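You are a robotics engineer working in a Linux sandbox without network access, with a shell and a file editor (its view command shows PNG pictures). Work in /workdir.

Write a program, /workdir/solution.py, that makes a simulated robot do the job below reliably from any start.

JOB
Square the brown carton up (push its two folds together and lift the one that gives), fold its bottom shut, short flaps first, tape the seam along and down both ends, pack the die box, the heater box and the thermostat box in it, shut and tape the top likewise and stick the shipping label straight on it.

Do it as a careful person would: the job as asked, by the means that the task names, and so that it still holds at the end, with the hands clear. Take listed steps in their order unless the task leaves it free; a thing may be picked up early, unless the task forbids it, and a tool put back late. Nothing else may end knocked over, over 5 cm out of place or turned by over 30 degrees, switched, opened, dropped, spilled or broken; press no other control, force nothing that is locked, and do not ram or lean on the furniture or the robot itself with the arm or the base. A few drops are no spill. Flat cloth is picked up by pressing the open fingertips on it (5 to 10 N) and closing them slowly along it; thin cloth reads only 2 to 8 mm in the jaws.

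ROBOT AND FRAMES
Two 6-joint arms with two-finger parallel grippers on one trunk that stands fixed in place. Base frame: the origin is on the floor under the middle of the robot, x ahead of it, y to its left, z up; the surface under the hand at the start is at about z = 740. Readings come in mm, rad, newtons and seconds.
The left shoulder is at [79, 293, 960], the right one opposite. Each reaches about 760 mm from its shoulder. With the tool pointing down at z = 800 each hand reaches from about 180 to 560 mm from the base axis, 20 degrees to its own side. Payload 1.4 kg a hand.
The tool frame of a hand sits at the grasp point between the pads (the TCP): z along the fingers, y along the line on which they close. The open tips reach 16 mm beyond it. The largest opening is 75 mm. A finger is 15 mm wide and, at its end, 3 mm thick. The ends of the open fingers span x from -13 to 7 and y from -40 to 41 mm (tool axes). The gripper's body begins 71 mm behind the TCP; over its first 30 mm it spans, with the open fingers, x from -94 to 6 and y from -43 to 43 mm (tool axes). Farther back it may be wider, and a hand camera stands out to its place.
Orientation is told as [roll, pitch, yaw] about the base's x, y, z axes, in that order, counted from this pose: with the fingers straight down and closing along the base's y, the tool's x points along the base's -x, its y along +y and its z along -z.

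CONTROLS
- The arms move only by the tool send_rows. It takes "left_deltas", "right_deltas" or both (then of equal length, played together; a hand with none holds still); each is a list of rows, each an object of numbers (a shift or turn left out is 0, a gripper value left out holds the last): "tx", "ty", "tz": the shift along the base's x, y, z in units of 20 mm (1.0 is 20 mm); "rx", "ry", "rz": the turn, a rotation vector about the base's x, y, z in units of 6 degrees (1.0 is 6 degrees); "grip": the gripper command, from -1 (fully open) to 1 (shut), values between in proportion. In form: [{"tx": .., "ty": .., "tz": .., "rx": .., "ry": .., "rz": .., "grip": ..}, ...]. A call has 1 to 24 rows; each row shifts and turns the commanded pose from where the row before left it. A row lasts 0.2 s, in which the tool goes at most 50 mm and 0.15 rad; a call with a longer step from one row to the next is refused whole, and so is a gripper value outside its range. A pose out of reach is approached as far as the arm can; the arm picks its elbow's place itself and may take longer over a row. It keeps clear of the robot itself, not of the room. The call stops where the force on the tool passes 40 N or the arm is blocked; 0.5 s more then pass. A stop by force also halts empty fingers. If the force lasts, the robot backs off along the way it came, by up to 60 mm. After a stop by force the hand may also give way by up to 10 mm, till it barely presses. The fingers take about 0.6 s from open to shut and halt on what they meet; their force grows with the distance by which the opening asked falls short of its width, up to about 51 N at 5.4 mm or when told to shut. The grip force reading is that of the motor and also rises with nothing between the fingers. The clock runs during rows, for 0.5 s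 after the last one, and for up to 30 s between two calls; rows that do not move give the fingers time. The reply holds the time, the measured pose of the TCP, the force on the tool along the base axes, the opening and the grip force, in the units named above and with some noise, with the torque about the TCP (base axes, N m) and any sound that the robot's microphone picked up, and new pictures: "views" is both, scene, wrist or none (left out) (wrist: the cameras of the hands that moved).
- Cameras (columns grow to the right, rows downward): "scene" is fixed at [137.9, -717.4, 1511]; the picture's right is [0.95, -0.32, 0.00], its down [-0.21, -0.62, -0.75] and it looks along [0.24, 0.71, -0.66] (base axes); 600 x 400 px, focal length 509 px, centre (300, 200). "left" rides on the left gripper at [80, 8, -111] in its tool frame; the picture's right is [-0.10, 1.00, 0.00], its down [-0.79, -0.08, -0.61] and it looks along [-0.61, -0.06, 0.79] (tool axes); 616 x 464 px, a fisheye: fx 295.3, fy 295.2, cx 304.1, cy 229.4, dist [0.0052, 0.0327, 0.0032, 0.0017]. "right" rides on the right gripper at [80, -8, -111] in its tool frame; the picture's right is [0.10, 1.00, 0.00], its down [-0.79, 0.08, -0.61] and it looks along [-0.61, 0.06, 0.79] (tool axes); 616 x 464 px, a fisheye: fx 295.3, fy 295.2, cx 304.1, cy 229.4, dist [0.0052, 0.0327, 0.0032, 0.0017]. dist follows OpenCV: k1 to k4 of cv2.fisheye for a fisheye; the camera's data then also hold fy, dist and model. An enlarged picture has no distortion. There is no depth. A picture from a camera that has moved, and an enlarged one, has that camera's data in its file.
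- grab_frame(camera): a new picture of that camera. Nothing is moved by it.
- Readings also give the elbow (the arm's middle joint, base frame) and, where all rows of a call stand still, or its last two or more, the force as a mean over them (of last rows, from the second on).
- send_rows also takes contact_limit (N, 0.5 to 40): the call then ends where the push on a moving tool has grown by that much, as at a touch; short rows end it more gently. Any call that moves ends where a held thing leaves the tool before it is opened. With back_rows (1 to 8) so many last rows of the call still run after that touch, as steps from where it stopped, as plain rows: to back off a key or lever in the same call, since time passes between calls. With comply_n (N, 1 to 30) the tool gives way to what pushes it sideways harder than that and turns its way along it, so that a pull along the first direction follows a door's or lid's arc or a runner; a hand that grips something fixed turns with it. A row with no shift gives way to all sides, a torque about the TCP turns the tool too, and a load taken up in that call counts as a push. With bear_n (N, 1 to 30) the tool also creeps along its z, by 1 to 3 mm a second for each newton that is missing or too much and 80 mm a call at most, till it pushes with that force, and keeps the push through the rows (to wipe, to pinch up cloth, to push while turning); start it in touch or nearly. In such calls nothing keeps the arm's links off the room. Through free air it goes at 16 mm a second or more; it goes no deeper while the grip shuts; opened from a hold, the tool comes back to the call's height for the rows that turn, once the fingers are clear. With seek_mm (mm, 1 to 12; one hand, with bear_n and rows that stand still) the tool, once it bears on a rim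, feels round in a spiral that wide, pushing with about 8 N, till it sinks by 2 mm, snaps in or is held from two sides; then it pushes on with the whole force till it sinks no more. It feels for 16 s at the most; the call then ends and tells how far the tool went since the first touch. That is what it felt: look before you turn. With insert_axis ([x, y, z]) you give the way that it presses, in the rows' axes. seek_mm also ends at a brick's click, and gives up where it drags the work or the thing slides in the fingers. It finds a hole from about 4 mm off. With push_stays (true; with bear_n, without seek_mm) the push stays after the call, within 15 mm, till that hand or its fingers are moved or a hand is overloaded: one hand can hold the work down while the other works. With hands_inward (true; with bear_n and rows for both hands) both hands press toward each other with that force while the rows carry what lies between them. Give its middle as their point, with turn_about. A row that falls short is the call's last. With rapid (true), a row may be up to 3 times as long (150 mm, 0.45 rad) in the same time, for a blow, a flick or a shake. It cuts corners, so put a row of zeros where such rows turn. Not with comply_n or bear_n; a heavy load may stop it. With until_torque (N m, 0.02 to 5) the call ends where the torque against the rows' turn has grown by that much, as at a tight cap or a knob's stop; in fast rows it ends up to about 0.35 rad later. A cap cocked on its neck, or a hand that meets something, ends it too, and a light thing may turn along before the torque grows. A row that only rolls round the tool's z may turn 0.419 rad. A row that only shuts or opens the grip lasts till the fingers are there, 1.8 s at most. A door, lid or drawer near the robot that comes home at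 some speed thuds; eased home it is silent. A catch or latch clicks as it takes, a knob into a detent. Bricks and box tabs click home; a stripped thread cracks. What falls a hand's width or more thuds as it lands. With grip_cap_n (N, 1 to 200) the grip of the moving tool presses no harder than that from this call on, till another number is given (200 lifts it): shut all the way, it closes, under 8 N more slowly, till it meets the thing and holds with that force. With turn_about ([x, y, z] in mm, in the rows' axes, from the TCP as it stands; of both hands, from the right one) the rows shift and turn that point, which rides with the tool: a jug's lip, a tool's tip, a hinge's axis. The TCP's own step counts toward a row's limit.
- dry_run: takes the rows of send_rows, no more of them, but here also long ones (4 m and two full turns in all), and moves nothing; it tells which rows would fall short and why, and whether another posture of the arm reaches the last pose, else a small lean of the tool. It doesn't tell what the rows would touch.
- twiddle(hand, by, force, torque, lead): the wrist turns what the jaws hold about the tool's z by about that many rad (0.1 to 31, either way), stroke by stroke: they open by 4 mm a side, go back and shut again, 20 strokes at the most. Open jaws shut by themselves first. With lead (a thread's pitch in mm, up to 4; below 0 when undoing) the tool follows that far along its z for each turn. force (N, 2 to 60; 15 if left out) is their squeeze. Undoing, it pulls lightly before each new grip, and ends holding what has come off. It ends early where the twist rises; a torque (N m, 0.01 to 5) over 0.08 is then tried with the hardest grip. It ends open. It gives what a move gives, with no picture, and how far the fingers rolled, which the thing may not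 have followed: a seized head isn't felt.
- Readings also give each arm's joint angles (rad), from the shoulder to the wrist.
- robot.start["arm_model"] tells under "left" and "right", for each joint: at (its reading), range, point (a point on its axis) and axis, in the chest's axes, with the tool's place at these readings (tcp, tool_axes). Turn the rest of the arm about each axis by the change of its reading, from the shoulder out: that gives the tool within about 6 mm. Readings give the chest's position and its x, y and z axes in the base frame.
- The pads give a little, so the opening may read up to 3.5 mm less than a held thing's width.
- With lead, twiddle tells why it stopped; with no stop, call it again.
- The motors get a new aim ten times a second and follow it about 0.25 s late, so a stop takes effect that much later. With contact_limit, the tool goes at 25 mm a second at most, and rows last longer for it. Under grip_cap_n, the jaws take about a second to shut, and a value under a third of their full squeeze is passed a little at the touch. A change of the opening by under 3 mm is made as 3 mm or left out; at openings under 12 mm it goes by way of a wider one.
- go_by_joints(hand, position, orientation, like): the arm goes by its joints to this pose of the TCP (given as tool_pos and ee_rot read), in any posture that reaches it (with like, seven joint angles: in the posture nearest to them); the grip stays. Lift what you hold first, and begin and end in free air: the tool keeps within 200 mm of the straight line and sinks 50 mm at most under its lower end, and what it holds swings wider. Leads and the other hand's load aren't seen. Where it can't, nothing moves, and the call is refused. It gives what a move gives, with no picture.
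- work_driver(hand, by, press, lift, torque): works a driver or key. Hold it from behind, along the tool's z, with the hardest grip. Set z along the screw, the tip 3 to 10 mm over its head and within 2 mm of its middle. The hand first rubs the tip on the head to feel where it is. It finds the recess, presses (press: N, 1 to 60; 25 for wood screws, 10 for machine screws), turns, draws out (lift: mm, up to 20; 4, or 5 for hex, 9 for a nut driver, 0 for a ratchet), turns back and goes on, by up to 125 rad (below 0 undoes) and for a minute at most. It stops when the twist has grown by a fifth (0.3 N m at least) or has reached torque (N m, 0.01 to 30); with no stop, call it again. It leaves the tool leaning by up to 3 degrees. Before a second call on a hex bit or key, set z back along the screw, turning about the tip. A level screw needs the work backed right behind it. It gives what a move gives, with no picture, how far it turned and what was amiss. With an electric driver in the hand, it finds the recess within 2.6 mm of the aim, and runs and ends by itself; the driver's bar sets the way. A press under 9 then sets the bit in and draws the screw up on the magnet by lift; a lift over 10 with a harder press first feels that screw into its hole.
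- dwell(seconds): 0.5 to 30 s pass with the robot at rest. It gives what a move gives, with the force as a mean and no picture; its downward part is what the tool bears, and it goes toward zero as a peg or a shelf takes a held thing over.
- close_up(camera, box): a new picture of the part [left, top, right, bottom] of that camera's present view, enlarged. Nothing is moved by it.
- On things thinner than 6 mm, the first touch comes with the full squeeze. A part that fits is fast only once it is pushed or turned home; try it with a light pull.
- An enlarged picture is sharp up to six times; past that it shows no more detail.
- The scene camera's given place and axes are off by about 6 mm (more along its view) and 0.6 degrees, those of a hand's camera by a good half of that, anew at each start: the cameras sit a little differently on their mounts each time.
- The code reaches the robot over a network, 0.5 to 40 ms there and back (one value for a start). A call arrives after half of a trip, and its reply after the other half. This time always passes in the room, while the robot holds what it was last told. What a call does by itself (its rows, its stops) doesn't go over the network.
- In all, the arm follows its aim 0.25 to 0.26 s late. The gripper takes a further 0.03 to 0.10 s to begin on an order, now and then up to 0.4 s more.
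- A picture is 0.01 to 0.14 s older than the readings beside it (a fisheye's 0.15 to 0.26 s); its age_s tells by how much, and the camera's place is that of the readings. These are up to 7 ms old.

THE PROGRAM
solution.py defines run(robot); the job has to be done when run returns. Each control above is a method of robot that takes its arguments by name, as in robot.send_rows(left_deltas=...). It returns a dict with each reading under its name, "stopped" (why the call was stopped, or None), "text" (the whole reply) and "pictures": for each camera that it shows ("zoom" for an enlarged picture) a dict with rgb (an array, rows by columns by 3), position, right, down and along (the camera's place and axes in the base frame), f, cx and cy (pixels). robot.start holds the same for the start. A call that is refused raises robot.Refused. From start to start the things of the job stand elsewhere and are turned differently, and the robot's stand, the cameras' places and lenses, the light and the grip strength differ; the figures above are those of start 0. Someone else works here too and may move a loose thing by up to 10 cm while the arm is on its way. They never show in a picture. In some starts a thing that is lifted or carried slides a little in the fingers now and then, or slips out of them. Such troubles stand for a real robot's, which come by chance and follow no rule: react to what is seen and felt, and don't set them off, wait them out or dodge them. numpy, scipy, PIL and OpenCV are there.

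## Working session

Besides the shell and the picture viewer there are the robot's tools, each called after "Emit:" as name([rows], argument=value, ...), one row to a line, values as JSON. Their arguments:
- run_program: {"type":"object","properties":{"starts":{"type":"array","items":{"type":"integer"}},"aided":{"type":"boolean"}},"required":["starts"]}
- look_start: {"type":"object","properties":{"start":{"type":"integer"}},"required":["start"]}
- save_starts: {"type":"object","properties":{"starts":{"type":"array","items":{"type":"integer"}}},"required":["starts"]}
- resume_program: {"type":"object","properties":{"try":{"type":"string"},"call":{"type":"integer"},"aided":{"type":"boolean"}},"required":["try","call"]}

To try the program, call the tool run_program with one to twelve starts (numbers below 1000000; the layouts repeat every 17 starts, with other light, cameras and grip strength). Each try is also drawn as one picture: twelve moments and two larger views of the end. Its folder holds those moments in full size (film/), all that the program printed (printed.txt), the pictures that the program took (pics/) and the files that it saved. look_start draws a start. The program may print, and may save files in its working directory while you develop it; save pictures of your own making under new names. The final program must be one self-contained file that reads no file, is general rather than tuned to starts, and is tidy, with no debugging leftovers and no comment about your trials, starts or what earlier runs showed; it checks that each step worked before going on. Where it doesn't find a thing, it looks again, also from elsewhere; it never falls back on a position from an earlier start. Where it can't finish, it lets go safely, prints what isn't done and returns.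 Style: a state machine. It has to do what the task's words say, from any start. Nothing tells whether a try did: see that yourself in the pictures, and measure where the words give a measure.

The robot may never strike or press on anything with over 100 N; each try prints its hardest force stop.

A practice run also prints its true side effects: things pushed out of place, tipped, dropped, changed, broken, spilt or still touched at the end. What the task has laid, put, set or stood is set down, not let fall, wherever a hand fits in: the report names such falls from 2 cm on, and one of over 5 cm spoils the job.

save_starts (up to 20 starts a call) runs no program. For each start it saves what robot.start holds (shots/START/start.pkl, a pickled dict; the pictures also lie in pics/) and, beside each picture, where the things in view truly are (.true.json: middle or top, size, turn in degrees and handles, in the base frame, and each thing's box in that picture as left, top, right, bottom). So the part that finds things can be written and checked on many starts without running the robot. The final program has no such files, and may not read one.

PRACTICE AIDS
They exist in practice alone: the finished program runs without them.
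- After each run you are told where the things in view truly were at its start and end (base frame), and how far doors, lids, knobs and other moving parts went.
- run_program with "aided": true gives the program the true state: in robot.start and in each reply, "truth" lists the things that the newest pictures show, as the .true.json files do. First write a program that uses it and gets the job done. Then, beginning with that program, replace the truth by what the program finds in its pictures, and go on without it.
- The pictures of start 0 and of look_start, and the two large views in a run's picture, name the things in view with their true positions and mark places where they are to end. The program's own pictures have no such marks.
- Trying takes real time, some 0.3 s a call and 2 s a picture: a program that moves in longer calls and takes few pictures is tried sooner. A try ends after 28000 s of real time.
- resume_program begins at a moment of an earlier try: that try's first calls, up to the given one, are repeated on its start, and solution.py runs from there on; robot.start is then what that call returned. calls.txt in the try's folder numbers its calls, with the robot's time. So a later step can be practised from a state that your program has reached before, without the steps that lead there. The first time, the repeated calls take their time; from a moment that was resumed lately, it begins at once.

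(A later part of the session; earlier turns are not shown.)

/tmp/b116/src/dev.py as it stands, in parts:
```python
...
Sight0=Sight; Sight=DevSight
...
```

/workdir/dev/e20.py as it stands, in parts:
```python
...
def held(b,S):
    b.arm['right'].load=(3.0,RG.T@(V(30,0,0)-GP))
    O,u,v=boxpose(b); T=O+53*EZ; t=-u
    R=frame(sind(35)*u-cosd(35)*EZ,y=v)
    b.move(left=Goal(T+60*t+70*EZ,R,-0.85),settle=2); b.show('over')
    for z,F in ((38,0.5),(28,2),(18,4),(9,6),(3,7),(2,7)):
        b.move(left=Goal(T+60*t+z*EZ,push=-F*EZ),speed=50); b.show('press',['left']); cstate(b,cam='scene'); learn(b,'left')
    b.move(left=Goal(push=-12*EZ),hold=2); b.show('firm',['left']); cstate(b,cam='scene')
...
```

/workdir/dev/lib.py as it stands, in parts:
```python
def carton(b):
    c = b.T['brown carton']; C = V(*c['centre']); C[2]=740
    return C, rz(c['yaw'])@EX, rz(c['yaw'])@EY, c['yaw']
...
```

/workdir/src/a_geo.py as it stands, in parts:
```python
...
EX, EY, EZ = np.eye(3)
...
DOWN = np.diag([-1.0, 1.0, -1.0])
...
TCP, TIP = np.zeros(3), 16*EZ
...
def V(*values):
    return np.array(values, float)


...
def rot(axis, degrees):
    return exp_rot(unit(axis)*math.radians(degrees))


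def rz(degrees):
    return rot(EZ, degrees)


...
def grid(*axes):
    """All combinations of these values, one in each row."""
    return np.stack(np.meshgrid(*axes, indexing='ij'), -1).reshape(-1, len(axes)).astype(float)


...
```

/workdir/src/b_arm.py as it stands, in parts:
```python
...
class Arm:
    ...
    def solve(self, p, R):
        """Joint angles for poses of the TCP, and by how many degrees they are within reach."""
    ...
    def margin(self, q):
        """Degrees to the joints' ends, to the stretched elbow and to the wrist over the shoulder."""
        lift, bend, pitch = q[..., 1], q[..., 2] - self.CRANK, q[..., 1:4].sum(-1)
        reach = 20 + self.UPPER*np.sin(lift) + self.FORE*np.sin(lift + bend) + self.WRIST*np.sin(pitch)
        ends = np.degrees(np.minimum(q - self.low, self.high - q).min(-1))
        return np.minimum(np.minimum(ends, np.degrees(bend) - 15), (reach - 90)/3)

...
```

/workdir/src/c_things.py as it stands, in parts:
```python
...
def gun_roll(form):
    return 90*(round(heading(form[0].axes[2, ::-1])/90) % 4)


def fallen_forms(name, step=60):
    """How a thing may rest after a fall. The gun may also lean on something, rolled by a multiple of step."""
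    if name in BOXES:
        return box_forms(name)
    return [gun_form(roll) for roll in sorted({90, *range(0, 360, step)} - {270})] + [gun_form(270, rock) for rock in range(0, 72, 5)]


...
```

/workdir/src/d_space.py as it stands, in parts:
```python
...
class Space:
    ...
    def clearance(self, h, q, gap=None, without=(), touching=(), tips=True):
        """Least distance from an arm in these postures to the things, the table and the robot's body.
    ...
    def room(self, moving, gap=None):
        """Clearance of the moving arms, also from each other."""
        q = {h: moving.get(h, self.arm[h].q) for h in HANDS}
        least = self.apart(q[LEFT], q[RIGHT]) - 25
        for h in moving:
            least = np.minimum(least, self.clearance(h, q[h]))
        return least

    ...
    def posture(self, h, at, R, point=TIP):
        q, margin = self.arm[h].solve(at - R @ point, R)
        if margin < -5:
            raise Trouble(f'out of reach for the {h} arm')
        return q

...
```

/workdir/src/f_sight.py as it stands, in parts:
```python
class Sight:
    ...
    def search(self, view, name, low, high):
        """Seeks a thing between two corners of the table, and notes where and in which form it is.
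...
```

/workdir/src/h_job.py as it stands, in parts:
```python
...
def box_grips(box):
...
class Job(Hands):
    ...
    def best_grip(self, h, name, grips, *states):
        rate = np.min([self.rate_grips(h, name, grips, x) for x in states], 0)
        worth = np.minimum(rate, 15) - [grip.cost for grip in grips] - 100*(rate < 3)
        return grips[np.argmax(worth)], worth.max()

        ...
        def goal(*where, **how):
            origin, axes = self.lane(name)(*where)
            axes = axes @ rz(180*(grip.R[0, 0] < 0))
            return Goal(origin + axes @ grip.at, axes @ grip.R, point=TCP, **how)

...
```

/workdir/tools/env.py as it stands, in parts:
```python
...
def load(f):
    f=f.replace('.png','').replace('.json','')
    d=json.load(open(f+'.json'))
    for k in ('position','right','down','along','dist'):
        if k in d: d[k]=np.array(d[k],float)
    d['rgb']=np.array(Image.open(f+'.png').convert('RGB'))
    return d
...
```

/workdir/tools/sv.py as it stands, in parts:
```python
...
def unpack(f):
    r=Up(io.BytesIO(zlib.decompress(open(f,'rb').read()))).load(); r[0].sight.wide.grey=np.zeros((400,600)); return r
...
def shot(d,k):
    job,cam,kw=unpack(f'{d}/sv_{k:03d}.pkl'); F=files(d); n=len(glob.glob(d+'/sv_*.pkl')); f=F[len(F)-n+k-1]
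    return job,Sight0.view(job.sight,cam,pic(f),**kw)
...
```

View /tmp/m.png

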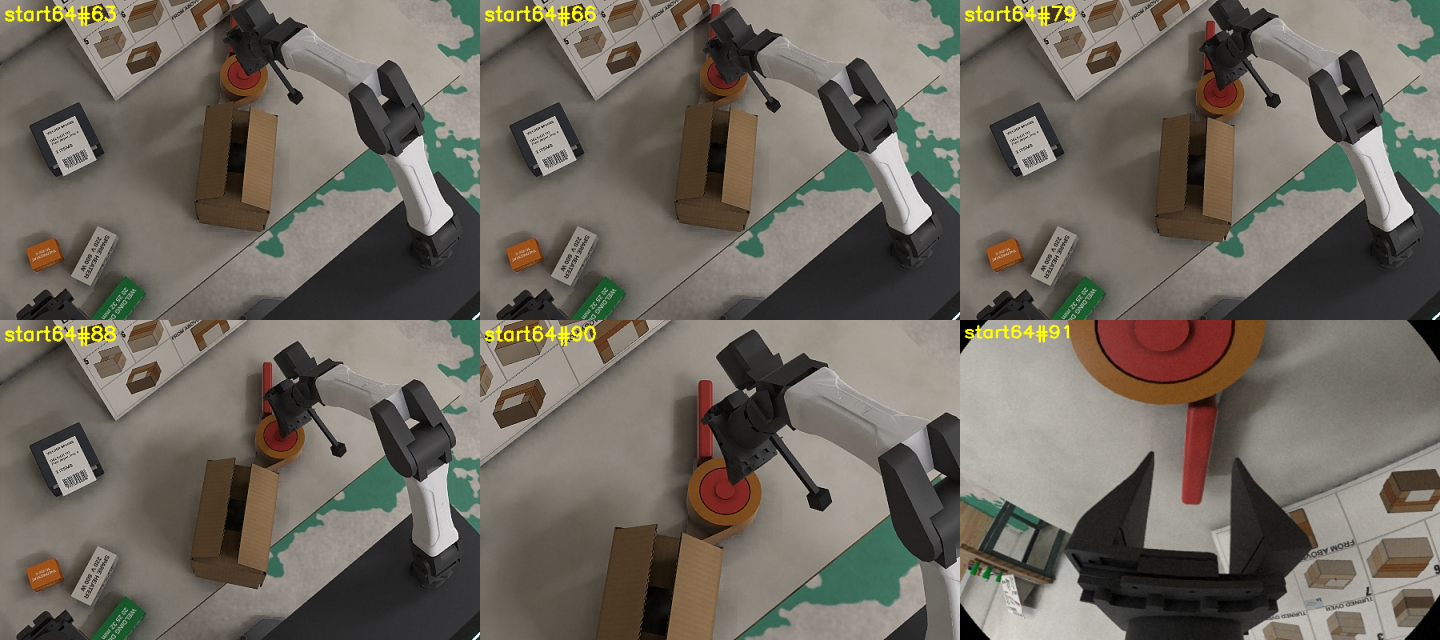

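```bash
cd /workdir; cat > /tmp/t.py <<'E'
exec(open('tools/sv.py').read())
for ck in ('ck_0348_ready_gun','ck_0349_ready_gun','ck_0350_ready_gun','ck_0352_ready_gun'):
    r=unpack(f'runs/119_start64/{ck}.pkl'); job=r[0]; sp=job.space; arm=job.rig.arm[RIGHT]
    name,grip=job.held[RIGHT]
    print(ck, job.gun.x, job.gun_place, 'roll',gun_roll(job.gun.form), grip.at, np.degrees(arm.q).round(), 'margin',arm.margin(arm.q), 'room',sp.room({RIGHT:arm.q}))
    g=grip.goal(job.gun.x,up=42); q=sp.posture(RIGHT,g.at,g.R,g.point); print('  end',np.degrees(q).round(), sp.room({RIGHT:q}), {n:sp.clearance(RIGHT,q,without=[k for k in sp.things if k!=n]).round() for n in sp.things})
    print('  ',{n:t.x.round() for n,t in sp.things.items()})
E
python /tmp/t.py
```

```text
ck_0348_ready_gun [ 506.7 -302.2  139.9] [ 486.7 -493.7   39. ] roll 0 [-66.6 -18.5  28. ] [-4. 70. 37. 67. 96. 40.] margin 8.54166398399218 room -11.463777820300155
  end [-4. 70. 34. 70. 96. 40.] -11.463777820300038 {'carton': np.float64(-11.0), 'label feeder': np.float64(43.0), 'heater box': np.float64(43.0), 'leaflet': np.float64(43.0), 'die box': np.float64(43.0), 'thermostat box': np.float64(43.0)}
   {'carton': array([ 425., -119.,  -44.,   88.,    0.,    0.,    0.,    0.]), 'label feeder': array([ 688.,  125., -100.]), 'heater box': array([470., 216., -63.]), 'leaflet': array([ 840., -225.,  -93.]), 'die box': array([360., 240., -75.]), 'thermostat box': array([540., 300.,  75.])}
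ck_0349_ready_gun [ 506.7 -302.2  139.9] [ 486.7 -493.7   39. ] roll 0 [-66.6 -18.5  28. ] [-3. 62. 33. 79. 96. 41.] margin 3.9693812534078177 room -11.75708516247241
  end [-4. 70. 34. 70. 96. 40.] -11.463777820300038 {'carton': np.float64(-11.0), 'label feeder': np.float64(43.0), 'heater box': np.float64(43.0), 'leaflet': np.float64(43.0), 'die box': np.float64(43.0), 'thermostat box': np.float64(43.0)}
   {'carton': array([ 425., -119.,  -44.,   88.,    0.,    0.,    0.,    0.]), 'label feeder': array([ 688.,  125., -100.]), 'heater box': array([470., 216., -63.]), 'leaflet': array([ 840., -225.,  -93.]), 'die box': array([360., 240., -75.]), 'thermostat box': array([540., 300.,  75.])}
ck_0350_ready_gun [ 506.7 -302.2  139.9] [ 486.7 -493.7   39. ] roll 0 [-66.6 -18.5  28. ] [-3. 63. 30. 82. 96. 41.] margin 1.0847948359182205 room -11.901176615170476
  end [-4. 70. 34. 70. 96. 40.] -11.463777820300038 {'carton': np.float64(-11.0), 'label feeder': np.float64(43.0), 'heater box': np.float64(43.0), 'leaflet': np.float64(43.0), 'die box': np.float64(43.0), 'thermostat box': np.float64(43.0)}
   {'carton': array([ 425., -119.,  -44.,   88.,    0.,    0.,    0.,    0.]), 'label feeder': array([ 688.,  125., -100.]), 'heater box': array([470., 216., -63.]), 'leaflet': array([ 840., -225.,  -93.]), 'die box': array([360., 240., -75.]), 'thermostat box': array([540., 300.,  75.])}
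ck_0352_ready_gun [ 506.7 -302.2  139.9] [ 486.7 -493.7   39. ] roll 0 [-66.6 -18.5  28. ] [-1. 58. 14. 87. 97. 43.] margin -15.222743920940239 room -14.1968860913396
  end [-4. 70. 34. 70. 96. 40.] -11.463777820300038 {'carton': np.float64(-11.0), 'label feeder': np.float64(43.0), 'heater box': np.float64(43.0), 'leaflet': np.float64(43.0), 'die box': np.float64(43.0), 'thermostat box': np.float64(43.0)}
   {'carton': array([ 425., -119.,  -44.,   88.,    0.,    0.,    0.,    0.]), 'label feeder': array([ 688.,  125., -100.]), 'heater box': array([470., 216., -63.]), 'leaflet': array([ 840., -225.,  -93.]), 'die box': array([360., 240., -75.]), 'thermostat box': array([540., 300.,  75.])}
```

```bash
cd /workdir; for f in $(grep -l "drag:[0-9]*<move_box" runs/*/log.txt); do echo "## $f"; grep -E "drag:[0-9]*<move_box|LOCATE .* box|TROUBLE" $f | awk '/drag:/{d=1} d' | grep -E "LOCATE|TROUBLE|drag:" | cut -c1-130 | head -14; done; sed -n 735,770p src/h_job.py
```

```text
## runs/101_start28/log.txt
[434] t704 drag:1733<move_box:1878<ready_box:2186 | l [205 154 831] e[-4.3 3.9 1.4] r1 F[0 0 1] g0
[437] t706 drag:1735<move_box:1878<ready_box:2186 | l [206 151 793] e[-3.6 1.3 -1.6] r1 F[-0 0 1] g0
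[438] t707 drag:1735<move_box:1878<ready_box:2186 | l [210 149 795] e[ 1.1 -0.6 0.1] r0 F[ 1 0 -1] g0
[438] t707 drag:1735<move_box:1878<ready_box:2186 | l [210 149 795] e[ 1.1 -0.6 0.1] r0 F[ 1 0 -1] g0
[439] t708 drag:1736<move_box:1878<ready_box:2186 | l [212 148 780] e[ 2.9 -2.3 0.5] r1 F[1 0 5] g0
[440] t709 press:1295<drag:1737<move_box:1878<ready_box | l [214 148 779] e[ 4.7 -1.6 -0.9] r1 F[-0 -1 11] g0
[441] t710 press:1298<drag:1737<move_box:1878<ready_box | l [214 148 779] e[ 4.5 -1.9 -0.2] r1 F[ 0 -1 13] g0
[442] t713 drag:1738<move_box:1878<ready_box:2186 | l [264 73 780] e[ 4.6 -1.9 1.2] r1 F[-4 6 8] g0
[443] t715 drag:1740<move_box:1878<ready_box:2186 | l [263 71 828] e[ 3.4 -4.1 -1.3] r1 F[-1 0 -2] g0
   LOCATE heater box x=[337. 219.  17.] err=[-3.7 -2.6  2.4]
   LOCATE thermostat box x=[237. 289.  15.] err=[-4.1 -6.6 -0.2]
   LOCATE die box x=[260.  80.  63.] err=[-1.3 -4.4  1. ]
## runs/102_start8/log.txt
[475] t757 drag:1733<move_box:1878<ready_box:2186 | l [639 17 828] e[-2.9 2.1 -0.3] r1 F[-5 2 0] g0
[478] t759 drag:1735<move_box:1878<ready_box:2186 | l [643 14 797] e[ 1.8 -1.6 3.8] r1 F[-6 2 0] g0
[479] t760 drag:1735<move_box:1878<ready_box:2186 | l [646 14 798] e[ 4.4 -1 5.3] r1 F[-6 2 -1] g0
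[480] t761 drag:1735<move_box:1878<ready_box:2186 | l [643 13 795] e[ 1.3 -2.1 1.9] r0 F[ 0 -1 0] g0
[480] t761 drag:1735<move_box:1878<ready_box:2186 | l [643 13 795] e[ 1.3 -2.1 1.9] r0 F[ 0 -1 0] g0
[481] t762 drag:1736<move_box:1878<ready_box:2186 | l [643 16 777] e[ 1.3 0.1 -0.6] r0 F[-2 1 1] g0
[482] t763 press:1295<drag:1737<move_box:1878<ready_box | l [641 15 775] e[-0.2 -0.7 -3.2] r0 F[-5 2 7] g0
[483] t764 press:1298<drag:1737<move_box:1878<ready_box | l [642 15 774] e[ 0 -0.3 -0.5] r0 F[-7 4 9] g0
[484] t764 press:1295<drag:1737<move_box:1878<ready_box | l [642 15 774] e[ 0 -0.3 -0.5] r0 F[-7 3 8] g0
[485] t765 press:1298<drag:1737<move_box:1878<ready_box | l [642 16 774] e[0.3 0.1 0 ] r0 F[-4 2 9] g0
[486] t768 drag:1738<move_box:1878<ready_box:2186 | l [599 -13 778] e[ 7.3 -3.2 3.9] r1 F[ 5 -1 4] g0
[487] t770 drag:1740<move_box:1878<ready_box:2186 | l [594 -10 818] e[ 3 -0.4 -6.2] r1 F[-1 1 -1] g0
   LOCATE thermostat box x=[600. -11. -64.] err=[-3.3 -2.5 -0.3]
[492] t780 drag:1733<move_box:1878<ready_box:2186 | l [600 -11 829] e[-0.2 -0.8 1.5] r1 F[-3 2 -0] g0
## runs/109_start24/log.txt
[484] t762 drag:1736<move_box:1881<ready_box:2189 | l [235 218 825] e[-7.5 2.9 -1 ] r0 F[ 4 -1 -1] g0
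[487] t765 drag:1738<move_box:1881<ready_box:2189 | l [244 214 794] e[ 1.4 -1.3 3 ] r1 F[ 1 -2 -1] g0
[488] t766 drag:1738<move_box:1881<ready_box:2189 | l [240 218 790] e[-2.6 2.6 -0.7] r1 F[-2 1 0] g0
[489] t767 drag:1738<move_box:1881<ready_box:2189 | l [246 214 791] e[ 3.4 -1.7 0.1] r0 F[-0 0 -2] g0
[489] t767 drag:1738<move_box:1881<ready_box:2189 | l [246 214 791] e[ 3.4 -1.7 0.1] r0 F[-0 0 -2] g0
[490] t768 drag:1739<move_box:1881<ready_box:2189 | l [243 215 778] e[ 1.3 -0.7 2.1] r0 F[-1 -1 4] g0
[491] t769 press:1295<drag:1740<move_box:1881<ready_box | l [244 214 778] e[ 1.7 -1.1 1.6] r0 F[ 0 -1 10] g0
[492] t770 press:1298<drag:1740<move_box:1881<ready_box | l [244 214 778] e[ 1.9 -1.1 0.6] r0 F[ 2 -2 6] g0
[493] t772 drag:1741<move_box:1881<ready_box:2189 | l [265 237 778] e[-1.9 -3.3 -0.5] r1 F[-4 -2 6] g0
[494] t773 drag:1743<move_box:1881<ready_box:2189 | l [268 237 829] e[ 1.2 -3.2 1.2] r1 F[ 0 -0 -2] g0
   LOCATE thermostat box x=[365. 234.  55.] err=[-3.2 -0.7 -0. ]
   LOCATE heater box x=[262. 236.  83.] err=[-3.5 -0.2  0.3]
   LOCATE thermostat box x=[365. 234.  55.] err=[-3.  -0.6  0. ]
## runs/110_start34/log.txt
[534] t838 drag:1743<move_box:1888<ready_box:2197 | l [211 209 824] e[-3.7 1.9 -2 ] r1 F[-0 1 2] g0
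[537] t840 drag:1745<move_box:1888<ready_box:2197 | l [215 207 789] e[ 0.2 -0 -1.5] r0 F[ 0 -1 0] g0
[537] t840 drag:1745<move_box:1888<ready_box:2197 | l [215 207 789] e[ 0.2 -0 -1.5] r0 F[ 0 -1 0] g0
[538] t841 drag:1746<move_box:1888<ready_box:2197 | l [214 207 778] e[-0.2 0.7 2.4] r0 F[0 1 5] g0
[539] t842 press:1302<drag:1747<move_box:1888<ready_box | l [215 206 777] e[ 0.8 -0.4 1.5] r0 F[ 0 -0 13] g0
[540] t842 press:1305<drag:1747<move_box:1888<ready_box | l [215 207 778] e[ 0.8 -0.3 0.1] r0 F[ 0 -1 9] g0
[541] t845 drag:1748<move_box:1888<ready_box:2197 | l [271 206 777] e[ 6.4 -1.2 -0.5] r1 F[-5 -1 8] g0
[542] t846 drag:1750<move_box:1888<ready_box:2197 | l [265 209 828] e[0.9 1.8 0 ] r0 F[-1 -0 -2] g0
   LOCATE thermostat box x=[500. 298.  90.] err=[-0.6  0.3 -0. ]
   LOCATE heater box x=[267. 205. -74.] err=[-1.5  0.4 -0.5]
   LOCATE thermostat box x=[500. 298.  90.] err=[-0.5 -0.2  0.5]
TROUBLE the right hand was stopped: stopped in row 7 (right hand): the held thing left the tool; the commanded pose is now the mea
TROUBLE shows
TROUBLE the tape isn't on the seam ['check_tape:2149', 'expect:30']
## runs/114_start42/log.txt
[467] t749 drag:1751<move_box:1902<ready_box:2211 | l [642 18 829] e[-0.3 2.6 0.7] r1 F[-3 2 0] g0
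[470] t751 drag:1753<move_box:1902<ready_box:2211 | l [644 15 793] e[ 1.6 -0.3 -0.2] r1 F[ 3 -1 1] g0
[470] t751 drag:1753<move_box:1902<ready_box:2211 | l [644 15 793] e[ 1.6 -0.3 -0.2] r1 F[ 3 -1 1] g0
[471] t753 drag:1754<move_box:1902<ready_box:2211 | l [643 15 787] e[ 1.2 -0.8 8.8] r0 F[-3 2 5] g0
[472] t754 press:1310<drag:1755<move_box:1902<ready_box | l [641 15 783] e[-0.5 -0.6 5.4] r1 F[-1 0 8] g0
[473] t754 press:1313<drag:1755<move_box:1902<ready_box | l [641 15 785] e[-0.8 -0.5 1.6] r2 F[ 1 -2 3] g0
[474] t756 press:1310<drag:1755<move_box:1902<ready_box | l [641 15 785] e[-1.3 -0.5 1.4] r2 F[ 2 -1 3] g0
[475] t756 press:1313<drag:1755<move_box:1902<ready_box | l [640 15 785] e[-2 -0.5 -0.2] r2 F[ 1 -1 3] g0
[476] t759 drag:1756<move_box:1902<ready_box:2211 | l [613 -60 780] e[-3.6 -0.5 -4.9] r1 F[-3 5 5] g0
[477] t761 drag:1758<move_box:1902<ready_box:2211 | l [617 -60 828] e[-0.5 0.1 -6.6] r0 F[ 1 -0 -2] g0
   LOCATE thermostat box x=[621. -60. -65.] err=[-2.5 -2.9  0.2]
   LOCATE thermostat box x=[459. 160. -90.] err=[-2.7 -1.9 -0.3]
## runs/115_start45/log.txt
[507] t999 drag:1751<move_box:1902<ready_box:2211 | l [211 158 828] e[-0.2 0.4 -2.4] r1 F[-0 -1 2] g0
[509] t1001 drag:1753<move_box:1902<ready_box:2211 | l [210 158 794] e[-1.4 0.1 -0.5] r0 F[ 0 -1 2] g0
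[510] t1002 drag:1754<move_box:1902<ready_box:2211 | l [213 156 781] e[ 1.6 -1.3 0.6] r0 F[1 1 1] g0
[511] t1003 press:1310<drag:1755<move_box:1902<ready_box | l [216 156 778] e[ 4.6 -1.4 -2.1] r1 F[0 0 8] g0
[512] t1004 press:1313<drag:1755<move_box:1902<ready_box | l [216 156 778] e[ 4.5 -1.5 -0.2] r1 F[ 1 -1 10] g0
[513] t1008 drag:1756<move_box:1902<ready_box:2211 | l [270 77 780] e[ 8.5 -5.6 2.7] r2 F[-3 5 6] g0
[514] t1009 drag:1758<move_box:1902<ready_box:2211 | l [265 80 829] e[ 3.6 -3.1 0.8] r1 F[ 0 0 -2] g0
   LOCATE heater box x=[338. 224.  14.] err=[-2.6  1.8 -0.8]
   LOCATE thermostat box x=[295. 304.  15.] err=[-0.7  5.8  0. ]
   LOCATE die box x=[266.  79.  60.] err=[ 0.4 -2.4 -0.1]
   LOCATE heater box x=[341. 221.  15.] err=[-0.2 -1.3  0.5]
   LOCATE thermostat box x=[298. 301.  14.] err=[ 1.6  2.9 -1.2]
   LOCATE heater box x=[320. 181.  46.] err=[ 0.  -2.1  0.6]
   LOCATE thermostat box x=[296. 297.  16.] err=[ 0.2 -1.2  0.5]
## runs/119_start59/log.txt
[457] t748 drag:1767<move_box:1917<ready_box:2226 | l [633 20 811] e[ -9.8 2.3 -17.5] r2 F[-6 2 1] g0
[461] t750 drag:1769<move_box:1917<ready_box:2226 | l [646 17 797] e[ 3.6 -1 3.9] r1 F[ 0 -0 1] g0
[463] t751 drag:1769<move_box:1917<ready_box:2226 | l [643 18 794] e[ 0.6 -0.2 0.7] r0 F[1 0 0] g0
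[464] t751 drag:1769<move_box:1917<ready_box:2226 | l [643 18 794] e[ 0.6 -0.2 0.7] r0 F[1 0 0] g0
[466] t753 drag:1770<move_box:1917<ready_box:2226 | l [644 18 782] e[ 1.3 -0 3.7] r0 F[-4 1 2] g0
[468] t754 press:1326<drag:1771<move_box:1917<ready_box | l [645 18 779] e[2 0.3 0.7] r1 F[-1 -1 7] g0
[470] t755 press:1329<drag:1771<move_box:1917<ready_box | l [645 18 779] e[2 0.4 0.2] r1 F[-2 -1 9] g0
[472] t757 drag:1772<move_box:1917<ready_box:2226 | l [553 16 755] e[-14.7 -1.6 -23.7] r4 F[ 5 -3 -0] g0
[474] t759 drag:1774<move_box:1917<ready_box:2226 | l [571 11 828] e[ 2.8 -7.1 -0.6] r1 F[-0 -1 -2] g0
   LOCATE thermostat box x=[611.  -0. -68.] err=[-3.5 -4.2  9.9]
[483] t770 drag:1767<move_box:1917<ready_box:2226 | l [612 -0 833] e[ 1.9 -0.2 4.6] r1 F[-5 2 -0] g0
[486] t771 drag:1769<move_box:1917<ready_box:2226 | l [609 0 792] e[-1.2 0.6 -1.2] r0 F[1 1 1] g0
[488] t772 drag:1770<move_box:1917<ready_box:2226 | l [616 -3 790] e[ 5.1 -2.8 11.6] r2 F[-2 1 4] g0
[490] t773 press:1326<drag:1771<move_box:1917<ready_box | l [615 -3 787] e[ 4.2 -2.7 8.8] r1 F[-4 1 9] g0
        _, along = self.label_place()
        across, down = cross(along, EZ), cosd(45)*along - sind(45)*EZ
        middle, axes = self.rig.where(LEFT) + 47*down, np.column_stack([across, down, cross(across, down)])
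        seen = self.sight.check_hold(LEFT, LABEL, middle, axes, (6, 2, 5, 8, 5, 1.5), 'scene')
        if seen is not None:
            return (middle - seen[0]) @ across*across, math.degrees(log_rot(seen[1] @ axes.T) @ self.rig.pose(LEFT)[1][:, 1])
        feeder = self.things['label feeder']
        spots = feeder.place + grid((-30, -25, 25, 30), range(-10, 50, 10), (75,)) @ feeder.axes.T
        expect(self.sight.shows(self.sight.take('scene', spots), 'white', spots) < 0.4, "the label hasn't come off", 'peel_label')
        return 0*across, 0

    def check_label(self):
        self.stand_aside(*HANDS)
        view = self.sight.locate('carton')
        middle, along = self.label_place()
        label = Thing([part.placed((middle[2] - TABLE)*EZ, rz(-90)) for part in LABEL])
        label.x = V(*middle[:2], heading(along))
        seen = self.sight.measure(view, label)
        expect(seen is not None, "the label doesn't lie flat on the carton", 'lay_label')
        if abs(seen[2] - label.x[2]) < 6:
            self.done.add('stick the label on straight')
        return 'return_gun'

    def return_gun(self):
        if self.gun_moved:
            self.find_gun()
            if not self.bring_gun(self.gun_home):
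                return 'return_gun'
        self.gun_moved = False
        return 'withdraw'

    def withdraw(self):
        """Takes the hands clear of everything."""
        self.stand_aside(*HANDS)
        self.rig.move(**{h: Goal(gap=75) for h in HANDS}, hold=3, cap=200)
        return 'end'
```

```bash
cd /workdir; cat runs/118_start59/printed.txt | head -30; ls runs/118_start59 runs/118_start59/pics | tail -70 | tr '\n' ' '; tail -5 runs/118_start59/calls.txt | cut -c1-200
```

```text
pack: the die box isn't in the fingers
ready box: the left hand was stopped: stopped in row 2 (left hand): the force on the tool passed its limit at 40 N (the readings are from after the stop); the commanded pose is now the measured one
Not done: pack the boxes, shut the top, tape the top, stick the label on straight
495_zoom.json 495_zoom.png 496_zoom.json 496_zoom.png 499_left.json 499_left.png 508_left.json 508_left.png 509_zoom.json 509_zoom.png 524_zoom.json 524_zoom.png 525_zoom.json 525_zoom.png 528_left.json 528_left.png 540_zoom.json 540_zoom.png 542_zoom.json 542_zoom.png 543_zoom.json 543_zoom.png 545_left.json 545_left.png 555_zoom.json 555_zoom.png 557_zoom.json 557_zoom.png 558_zoom.json 558_zoom.png 561_left.json 561_left.png 573_zoom.json 573_zoom.png 575_zoom.json 575_zoom.png 576_zoom.json 576_zoom.png 578_left.json 578_left.png 592_zoom.json 592_zoom.png 594_zoom.json 594_zoom.png 595_zoom.json 595_zoom.png 598_left.json 598_left.png 614_zoom.json 614_zoom.png 616_zoom.json 616_zoom.png 617_zoom.json 617_zoom.png 619_left.json 619_left.png 633_zoom.json 633_zoom.png 636_zoom.json 636_zoom.png 637_zoom.json 637_zoom.png 639_left.json 639_left.png 651_zoom.json 651_zoom.png 654_right.json 654_right.png 670_zoom.json 670_zoom.png 616 963.4 s send_rows
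617 964.9 s send_rows
618 965.0 s close_up
619 967.9 s send_rows
620 969.5 s send_rows
```

```bash
cd /workdir; ls runs/118_start59/pics | grep png | awk -F_ '$1>440' | tr '\n' ' '; python - <<'E'
from PIL import Image
import glob
fs=[f'runs/118_start59/pics/{n}.png' for n in ('499_left','508_left','528_left','545_left','561_left','578_left','598_left','619_left','639_left')]
W=Image.new('RGB',(1386,1044))
for i,f in enumerate(fs): W.paste(Image.open(f).convert('RGB').resize((462,348)),(462*(i%3),348*(i//3)))
W.save('/tmp/m.png')
E
```

```text
445_zoom.png 449_left.png 456_zoom.png 457_zoom.png 458_zoom.png 459_zoom.png 460_zoom.png 461_zoom.png 463_left.png 474_left.png 475_zoom.png 493_zoom.png 495_zoom.png 496_zoom.png 499_left.png 508_left.png 509_zoom.png 524_zoom.png 525_zoom.png 528_left.png 540_zoom.png 542_zoom.png 543_zoom.png 545_left.png 555_zoom.png 557_zoom.png 558_zoom.png 561_left.png 573_zoom.png 575_zoom.png 576_zoom.png 578_left.png 592_zoom.png 594_zoom.png 595_zoom.png 598_left.png 614_zoom.png 616_zoom.png 617_zoom.png 619_left.png 633_zoom.png 636_zoom.png 637_zoom.png 639_left.png 651_zoom.png 654_right.png 670_zoom.png 
```

View /tmp/m.png

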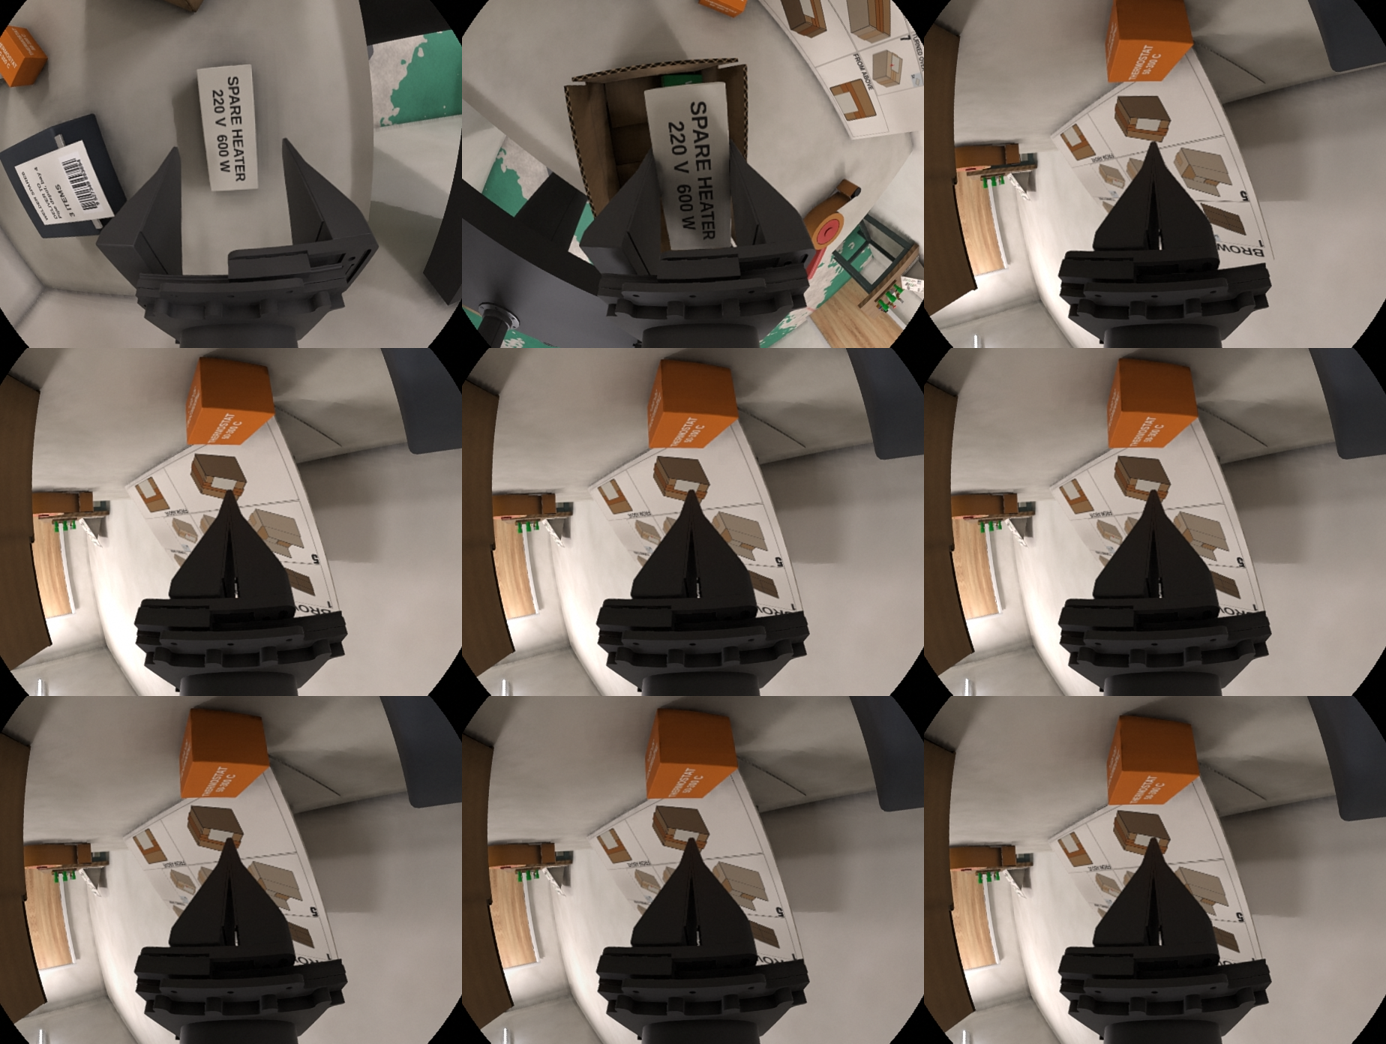

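```bash
cd /workdir; ls runs/118_start59/film; sed -n 495,545p runs/118_start59/calls.txt | tr '\n' ';'; grep -n -A16 "def press" src/g_skill.py; python - <<'E'
import json
for n in (528,545,561,578,598,619,639):
    d=json.load(open(f'/workdir/runs/118_start59/pics/{n}_left.json')); print(n,[round(v) for v in d['position']],[round(v,2) for v in d['along']],[round(v,2) for v in d['down']])
E
```

```text
00_0s.png
01_44s.png
02_67s.png
03_105s.png
04_147s.png
05_226s.png
06_293s.png
07_410s.png
08_567s.png
09_741s.png
10_826s.png
11_970s.png
495 804.8 s send_rows;496 804.9 s grab_frame;497 805.9 s send_rows;498 806.9 s send_rows;499 807.8 s send_rows;500 808.8 s send_rows;501 809.9 s send_rows;502 810.9 s send_rows;503 811.8 s send_rows;504 814.5 s send_rows;505 816.1 s send_rows;506 816.1 s close_up;507 819.2 s send_rows;508 819.3 s close_up;509 819.6 s close_up;510 826.3 s send_rows;511 826.3 s grab_frame;512 827.4 s send_rows;513 828.3 s send_rows;514 829.3 s send_rows;515 830.2 s send_rows;516 831.4 s send_rows;517 832.3 s send_rows;518 833.3 s send_rows;519 834.2 s send_rows;520 835.2 s send_rows;521 837.9 s send_rows;522 839.5 s send_rows;523 839.5 s close_up;524 842.6 s send_rows;525 842.7 s close_up;526 843.1 s close_up;527 849.9 s send_rows;528 850.0 s grab_frame;529 851.0 s send_rows;530 852.0 s send_rows;531 852.9 s send_rows;532 853.9 s send_rows;533 855.0 s send_rows;534 856.0 s send_rows;535 857.5 s send_rows;536 858.4 s send_rows;537 859.4 s send_rows;538 860.3 s send_rows;539 861.3 s send_rows;540 864.0 s send_rows;541 865.8 s send_rows;542 865.8 s close_up;543 868.5 s send_rows;544 868.5 s close_up;545 868.9 s close_up;45:    def press(self, h, normal, force, point=TIP):
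46-        """Presses on a face that is about where the hand is meant to be; returns how much farther on it is."""
47-        start = self.rig.wanted(h, point)[0]
48-        for _ in range(4):
49-            self.rig.move(**{h: Goal(push=force*normal, point=point)})
50-            at = self.rig.wanted(h, point)[0]
51-            beyond = (self.rig.where(h, point) - at) @ normal
52-            self.rig.move(**{h: Goal(at + beyond*normal, push=force*normal, point=point)}, speed=60)
53-            if abs(beyond) < 3:
54-                break
55-        return (self.rig.where(h, point) - start) @ normal
56-
57-    def clamp(self, strides, half, hover, squeeze, planted=None):
58-        """Takes the carton between the shut fingers of both hands and carries it along paths of middles and headings.
59-
60-        The flat one is first pushed up to a planted hand, so that the tips on the table get under its thin edge. Before each
61-        of these strides the hold is checked, and the arms make up for their lag."""
528 [542, 112, 852] [0.68, -0.73, 0.07] [-0.19, -0.08, 0.98]
545 [538, 112, 842] [0.68, -0.73, 0.05] [-0.16, -0.08, 0.98]
561 [541, 111, 838] [0.68, -0.73, 0.05] [-0.16, -0.08, 0.98]
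578 [544, 112, 838] [0.68, -0.74, 0.05] [-0.16, -0.08, 0.98]
598 [546, 111, 838] [0.68, -0.73, 0.05] [-0.16, -0.08, 0.98]
619 [544, 109, 835] [0.68, -0.74, 0.05] [-0.17, -0.08, 0.98]
639 [544, 110, 833] [0.68, -0.73, 0.05] [-0.16, -0.08, 0.98]
```

```bash
cd /workdir; sed -n 1,110p src/b_arm.py
```

```text
# ---------------------------------------------------------------- the arms

class Arm:
    """Kinematics of one arm, and what it takes to make its soft joints arrive.

    Joint angles are those of the motors; the true arm differs from them by offset, and is shifted as a whole."""
    UPPER, FORE, CRANK, WRIST, HAND = 264.0, math.hypot(245, 60), math.atan2(60, 245), 74.0, V(44, 0, 166.35)
    STIFFNESS = V(80, 80, 80, 10, 10, 10)
    FRICTION = V(6, 21, 19, 21, 17, 17)*1e-3
    TIPS, FINGERS, PALM, HAND_BALLS, LINKS = 8, 26, 36, 41, 16

    def __init__(self, hand, start):
        self.side = 1 if hand == LEFT else -1
        self.base = V(*start['chest position']) + V(60, 300*self.side, 0)
        self.low, self.high = np.delete(start['arm_model'][hand]['range'], 2, axis=0).T
        self.offset, self.shift = np.zeros(6), np.zeros(3)
        self.load, self.held, self.gap, self.restraint = None, np.zeros((0, 4)), 75.0, 1.0
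        self.sag, self.drag = np.zeros(6), self.FRICTION.copy()
        self.doubt = np.array([np.diag([10e-3, 0.3*f])**2 for f in self.FRICTION])

    def rest(self, q):
        """Takes this posture as both wanted and commanded."""
        self.q = self.believed = self.seen = self.command = q
        self.lean, self.effort, self.trim = np.zeros((3, 6))

    def plane(self, azimuth):
        c, s = np.cos(azimuth)[..., None], np.sin(azimuth)[..., None]
        return c*EX + s*EY, c*EY - s*EX

    def chain(self, q):
        """Shoulder, elbow, knuckle, wrist and TCP, the tool's axes and the six joint axes."""
        q = (q + self.offset)[..., None]
        out, left = self.plane(-self.side*q[..., 0, 0])

        def link(angle):
            return np.sin(angle)*out + np.cos(angle)*EZ
        pitch = q[..., 1:4, :].sum(-2)
        shoulder = self.base + self.shift + 20*out
        elbow = shoulder + self.UPPER*link(q[..., 1, :])
        knuckle = elbow + self.FORE*link(q[..., 1, :] + q[..., 2, :] - self.CRANK)
        wrist = knuckle + self.WRIST*link(pitch)
        back = link(pitch + math.pi/2)
        z = np.sin(q[..., 4, :])*link(pitch) - self.side*np.cos(q[..., 4, :])*left
        x = np.cos(q[..., 5, :])*back - self.side*np.sin(q[..., 5, :])*cross(z, back)
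        tcp = wrist + self.HAND[0]*x + self.HAND[2]*z
        axes = [-self.side*EZ + 0*z, left, left, left, -self.side*back, -self.side*z]
        return np.stack([shoulder, elbow, knuckle, wrist, tcp], -2), np.stack([x, cross(z, x), z], -1), np.stack(axes, -2)

    def pose(self, q):
        points, R, _ = self.chain(q)
        return points[..., 4, :], R

    def solve(self, p, R):
        """Joint angles for poses of the TCP, and by how many degrees they are within reach."""
        x, z = R[..., 0], R[..., 2]
        wrist = p - R @ self.HAND - self.base - self.shift
        azimuth = np.arctan2(wrist[..., 1], wrist[..., 0])
        out, left = self.plane(azimuth)
        pitch = (np.arctan2(dot(z, out), z[..., 2]) + 1) % (2*math.pi) - 1
        back = np.cos(pitch)[..., None]*out - np.sin(pitch)[..., None]*EZ
        a, b = dot(wrist, out) - 20 - self.WRIST*np.sin(pitch), wrist[..., 2] - self.WRIST*np.cos(pitch)
        bend = np.arccos(np.clip((a*a + b*b - self.UPPER**2 - self.FORE**2)/(2*self.UPPER*self.FORE), -1, 1))
        lift = np.arctan2(a, b) - np.arctan2(self.FORE*np.sin(bend), self.UPPER + self.FORE*np.cos(bend))
        q = np.stack([-self.side*azimuth, lift, bend + self.CRANK, pitch - lift - bend - self.CRANK,
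                      np.arccos(np.clip(-self.side*dot(z, left), -1, 1)),
                      -self.side*np.arctan2(dot(cross(back, x), z), dot(back, x))], -1) - self.offset
        return q, self.margin(q) - np.maximum(0, np.hypot(a, b) - self.UPPER - self.FORE)

    def margin(self, q):
        """Degrees to the joints' ends, to the stretched elbow and to the wrist over the shoulder."""
        lift, bend, pitch = q[..., 1], q[..., 2] - self.CRANK, q[..., 1:4].sum(-1)
        reach = 20 + self.UPPER*np.sin(lift) + self.FORE*np.sin(lift + bend) + self.WRIST*np.sin(pitch)
        ends = np.degrees(np.minimum(q - self.low, self.high - q).min(-1))
        return np.minimum(np.minimum(ends, np.degrees(bend) - 15), (reach - 90)/3)

    def levers(self, q, point):
        """How a point of the tool moves with each joint."""
        points, R, axes = self.chain(q)
        return cross(axes, points[4] + R @ point - np.vstack([self.base, points[[0, 1, 2, 3, 3]]]))

    def windup(self, q, force, point):
        """How far the joints must be wound up to bear the load and exert this force at a point of the tool.

        It is kept short of the lag at which the robot takes the arm to be blocked."""
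        torque = self.levers(q, point) @ force
        if self.load is not None:
            torque = torque + self.load[0]*self.levers(q, self.load[1])[:, 2]
        wound = torque/1000/self.STIFFNESS + self.trim
        return wound/max(1, norm(wound @ self.levers(q, TCP))/(6.8*norm(force) if norm(force) > 7 else 48/self.restraint))

    def aim(self, q, effort, touch):
        """The posture to command so that the joints come to q, or in free air as near as they can without seeming blocked."""
        self.lean = np.clip(self.lean + (q - self.believed)/0.004, -1, 1)
        self.q = self.believed = q
        self.effort = effort
        ahead = self.sag + self.lean*self.drag + effort
        ahead /= 1 if touch else max(1, self.restraint*norm(ahead @ self.levers(q, TCP))/49)
        self.command = np.clip(q + ahead, self.low + 0.01, self.high - 0.01)
        self.command[2] = max(self.command[2], self.CRANK + 0.1)
        return self.command

    def observe(self, q):
        """In free air: learns each joint's sag and friction (a Kalman filter) from where it came to rest."""
        moved, wound = q - self.seen, self.command - q - self.effort
        for j in range(6):
            P = self.doubt[j] + np.diag([2e-3 + 0.01*min(1.0, norm(moved)), 3e-4])**2
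            if abs(self.lean[j]) > 0.95 and moved[j]*self.lean[j] > 0.006:
                H = V(1, np.sign(self.lean[j]))
                gain = P @ H/(H @ P @ H + 4e-3**2)
                step = gain*np.clip(wound[j] - self.sag[j] - H[1]*self.drag[j], -0.04, 0.04)
```

```bash
cd /workdir; cat > /tmp/t.py <<'E'
exec(open('tools/sv.py').read())
r=unpack('runs/119_start59/ck_0455_ready_box.pkl'); job=r[0]; sp=job.space; name='thermostat box'; th=job.things[name]; h=LEFT
print(th.x, job.carton.x[:3], job.bench, job.things['label feeder'].x, sp.things['leaflet'].x)
def show(shift):
    spot=th.place+V(0,0,38)
    opts=[]
    for pitch,hd,c in grid(range(30,76,5),range(-70,11,10),range(0,360,30)):
        R=rz(hd)@rot(EY,-pitch)@rz(c)@DOWN
        q,m=sp.arm[h].solve(spot-R@TIP,R)
        rate=min(sp.rate(h,spot+way,R,gap=0,tips=False,**{how:[name]}) for way,how in ((50*EZ,'touching'),(0,'touching'),(shift,'without')))
        opts.append((round(float(rate),1),pitch,hd,c,round(float(m)),round(float(sp.clearance(h,q,gap=0,tips=False,touching=[name])))))
    for o in sorted(opts,reverse=True)[:8]: print('  ',[float(v) for v in o])
print('now'); show(V(-75,0,0))
job.carton.x[:3]=V(*(job.bench-V(0,45)),-90)
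print('carton away'); show(V(-75,0,0))
for s in ((-75,0),(-50,0),(-75,-50),(-25,-75),(-50,-25),(-75,75)):
    print(s, job.best_grip(h,name,box_grips(th),th.x+V(*s,0))[1])
E
python /tmp/t.py
```

```text
[642.7  18.  -64.4] [ 398.5  -61.4 -132.2] [ 415. -125.] [585.7 186.2 -90.5] [ 785. -190.  -93.]
now
   [27.0, 50.0, -50.0, 30.0, 33.0, 22.0]
   [19.7, 55.0, -50.0, 30.0, 40.0, 15.0]
   [18.5, 45.0, -50.0, 30.0, 22.0, 27.0]
   [18.2, 50.0, -40.0, 0.0, 41.0, 13.0]
   [18.0, 55.0, -40.0, 0.0, 48.0, 22.0]
   [17.0, 45.0, -30.0, 0.0, 34.0, 36.0]
   [16.3, 40.0, -30.0, 0.0, 21.0, 37.0]
   [15.8, 50.0, -30.0, 0.0, 43.0, 37.0]
carton away
   [43.5, 50.0, -20.0, 30.0, 45.0, 45.0]
   [42.6, 50.0, -10.0, 30.0, 44.0, 45.0]
   [40.7, 50.0, -30.0, 0.0, 43.0, 37.0]
   [40.0, 50.0, -20.0, 0.0, 42.0, 37.0]
   [39.8, 50.0, -30.0, 30.0, 44.0, 35.0]
   [37.7, 55.0, -10.0, 30.0, 51.0, 33.0]
   [37.7, 55.0, -20.0, 30.0, 52.0, 33.0]
   [36.8, 50.0, -10.0, 0.0, 39.0, 37.0]
(-75, 0) 12.5
(-50, 0) -101.78436174202426
(-75, -50) 13.25
(-25, -75) 7.575538544985736
(-50, -25) 8.011857885494688
(-75, 75) 2.3210652983580276
```

```bash
cd /workdir; cat > /tmp/t.py <<'E'
exec(open('tools/sv.py').read())
name='thermostat box'
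for k in (99,112,113,114,129,130,131,133,138,144,150,156):
    try: job,view=shot('runs/119_start59',k)
    except Exception as e: print(k,e); continue
    th=job.things[name]; th.forms=fallen_forms(name)
    ok=Sight0.search(job.sight,view,name,th.x[:2]-150,th.x[:2]+150)
    print(k,ok,th.x.round(),2*th.form[0].half)
E
python /tmp/t.py
```

```text
99 True [641.  16. -66.] [62. 38. 46.]
112 True [612.   4. -78.] [62. 38. 46.]
113 True [612.   4. -78.] [62. 38. 46.]
114 True [608.   0. -79.] [62. 38. 46.]
129 False [541.  70. -74.] [62. 46. 38.]
130 False [541.  70. -74.] [62. 46. 38.]
131 True [530.  77. -78.] [62. 38. 46.]
133 True [539.  76. -79.] [62. 38. 46.]
138 True [538.  76. -81.] [62. 38. 46.]
144 True [536.  84. -83.] [62. 38. 46.]
150 True [538.  84. -85.] [62. 38. 46.]
156 True [545.  80. -85.] [62. 38. 46.]
```

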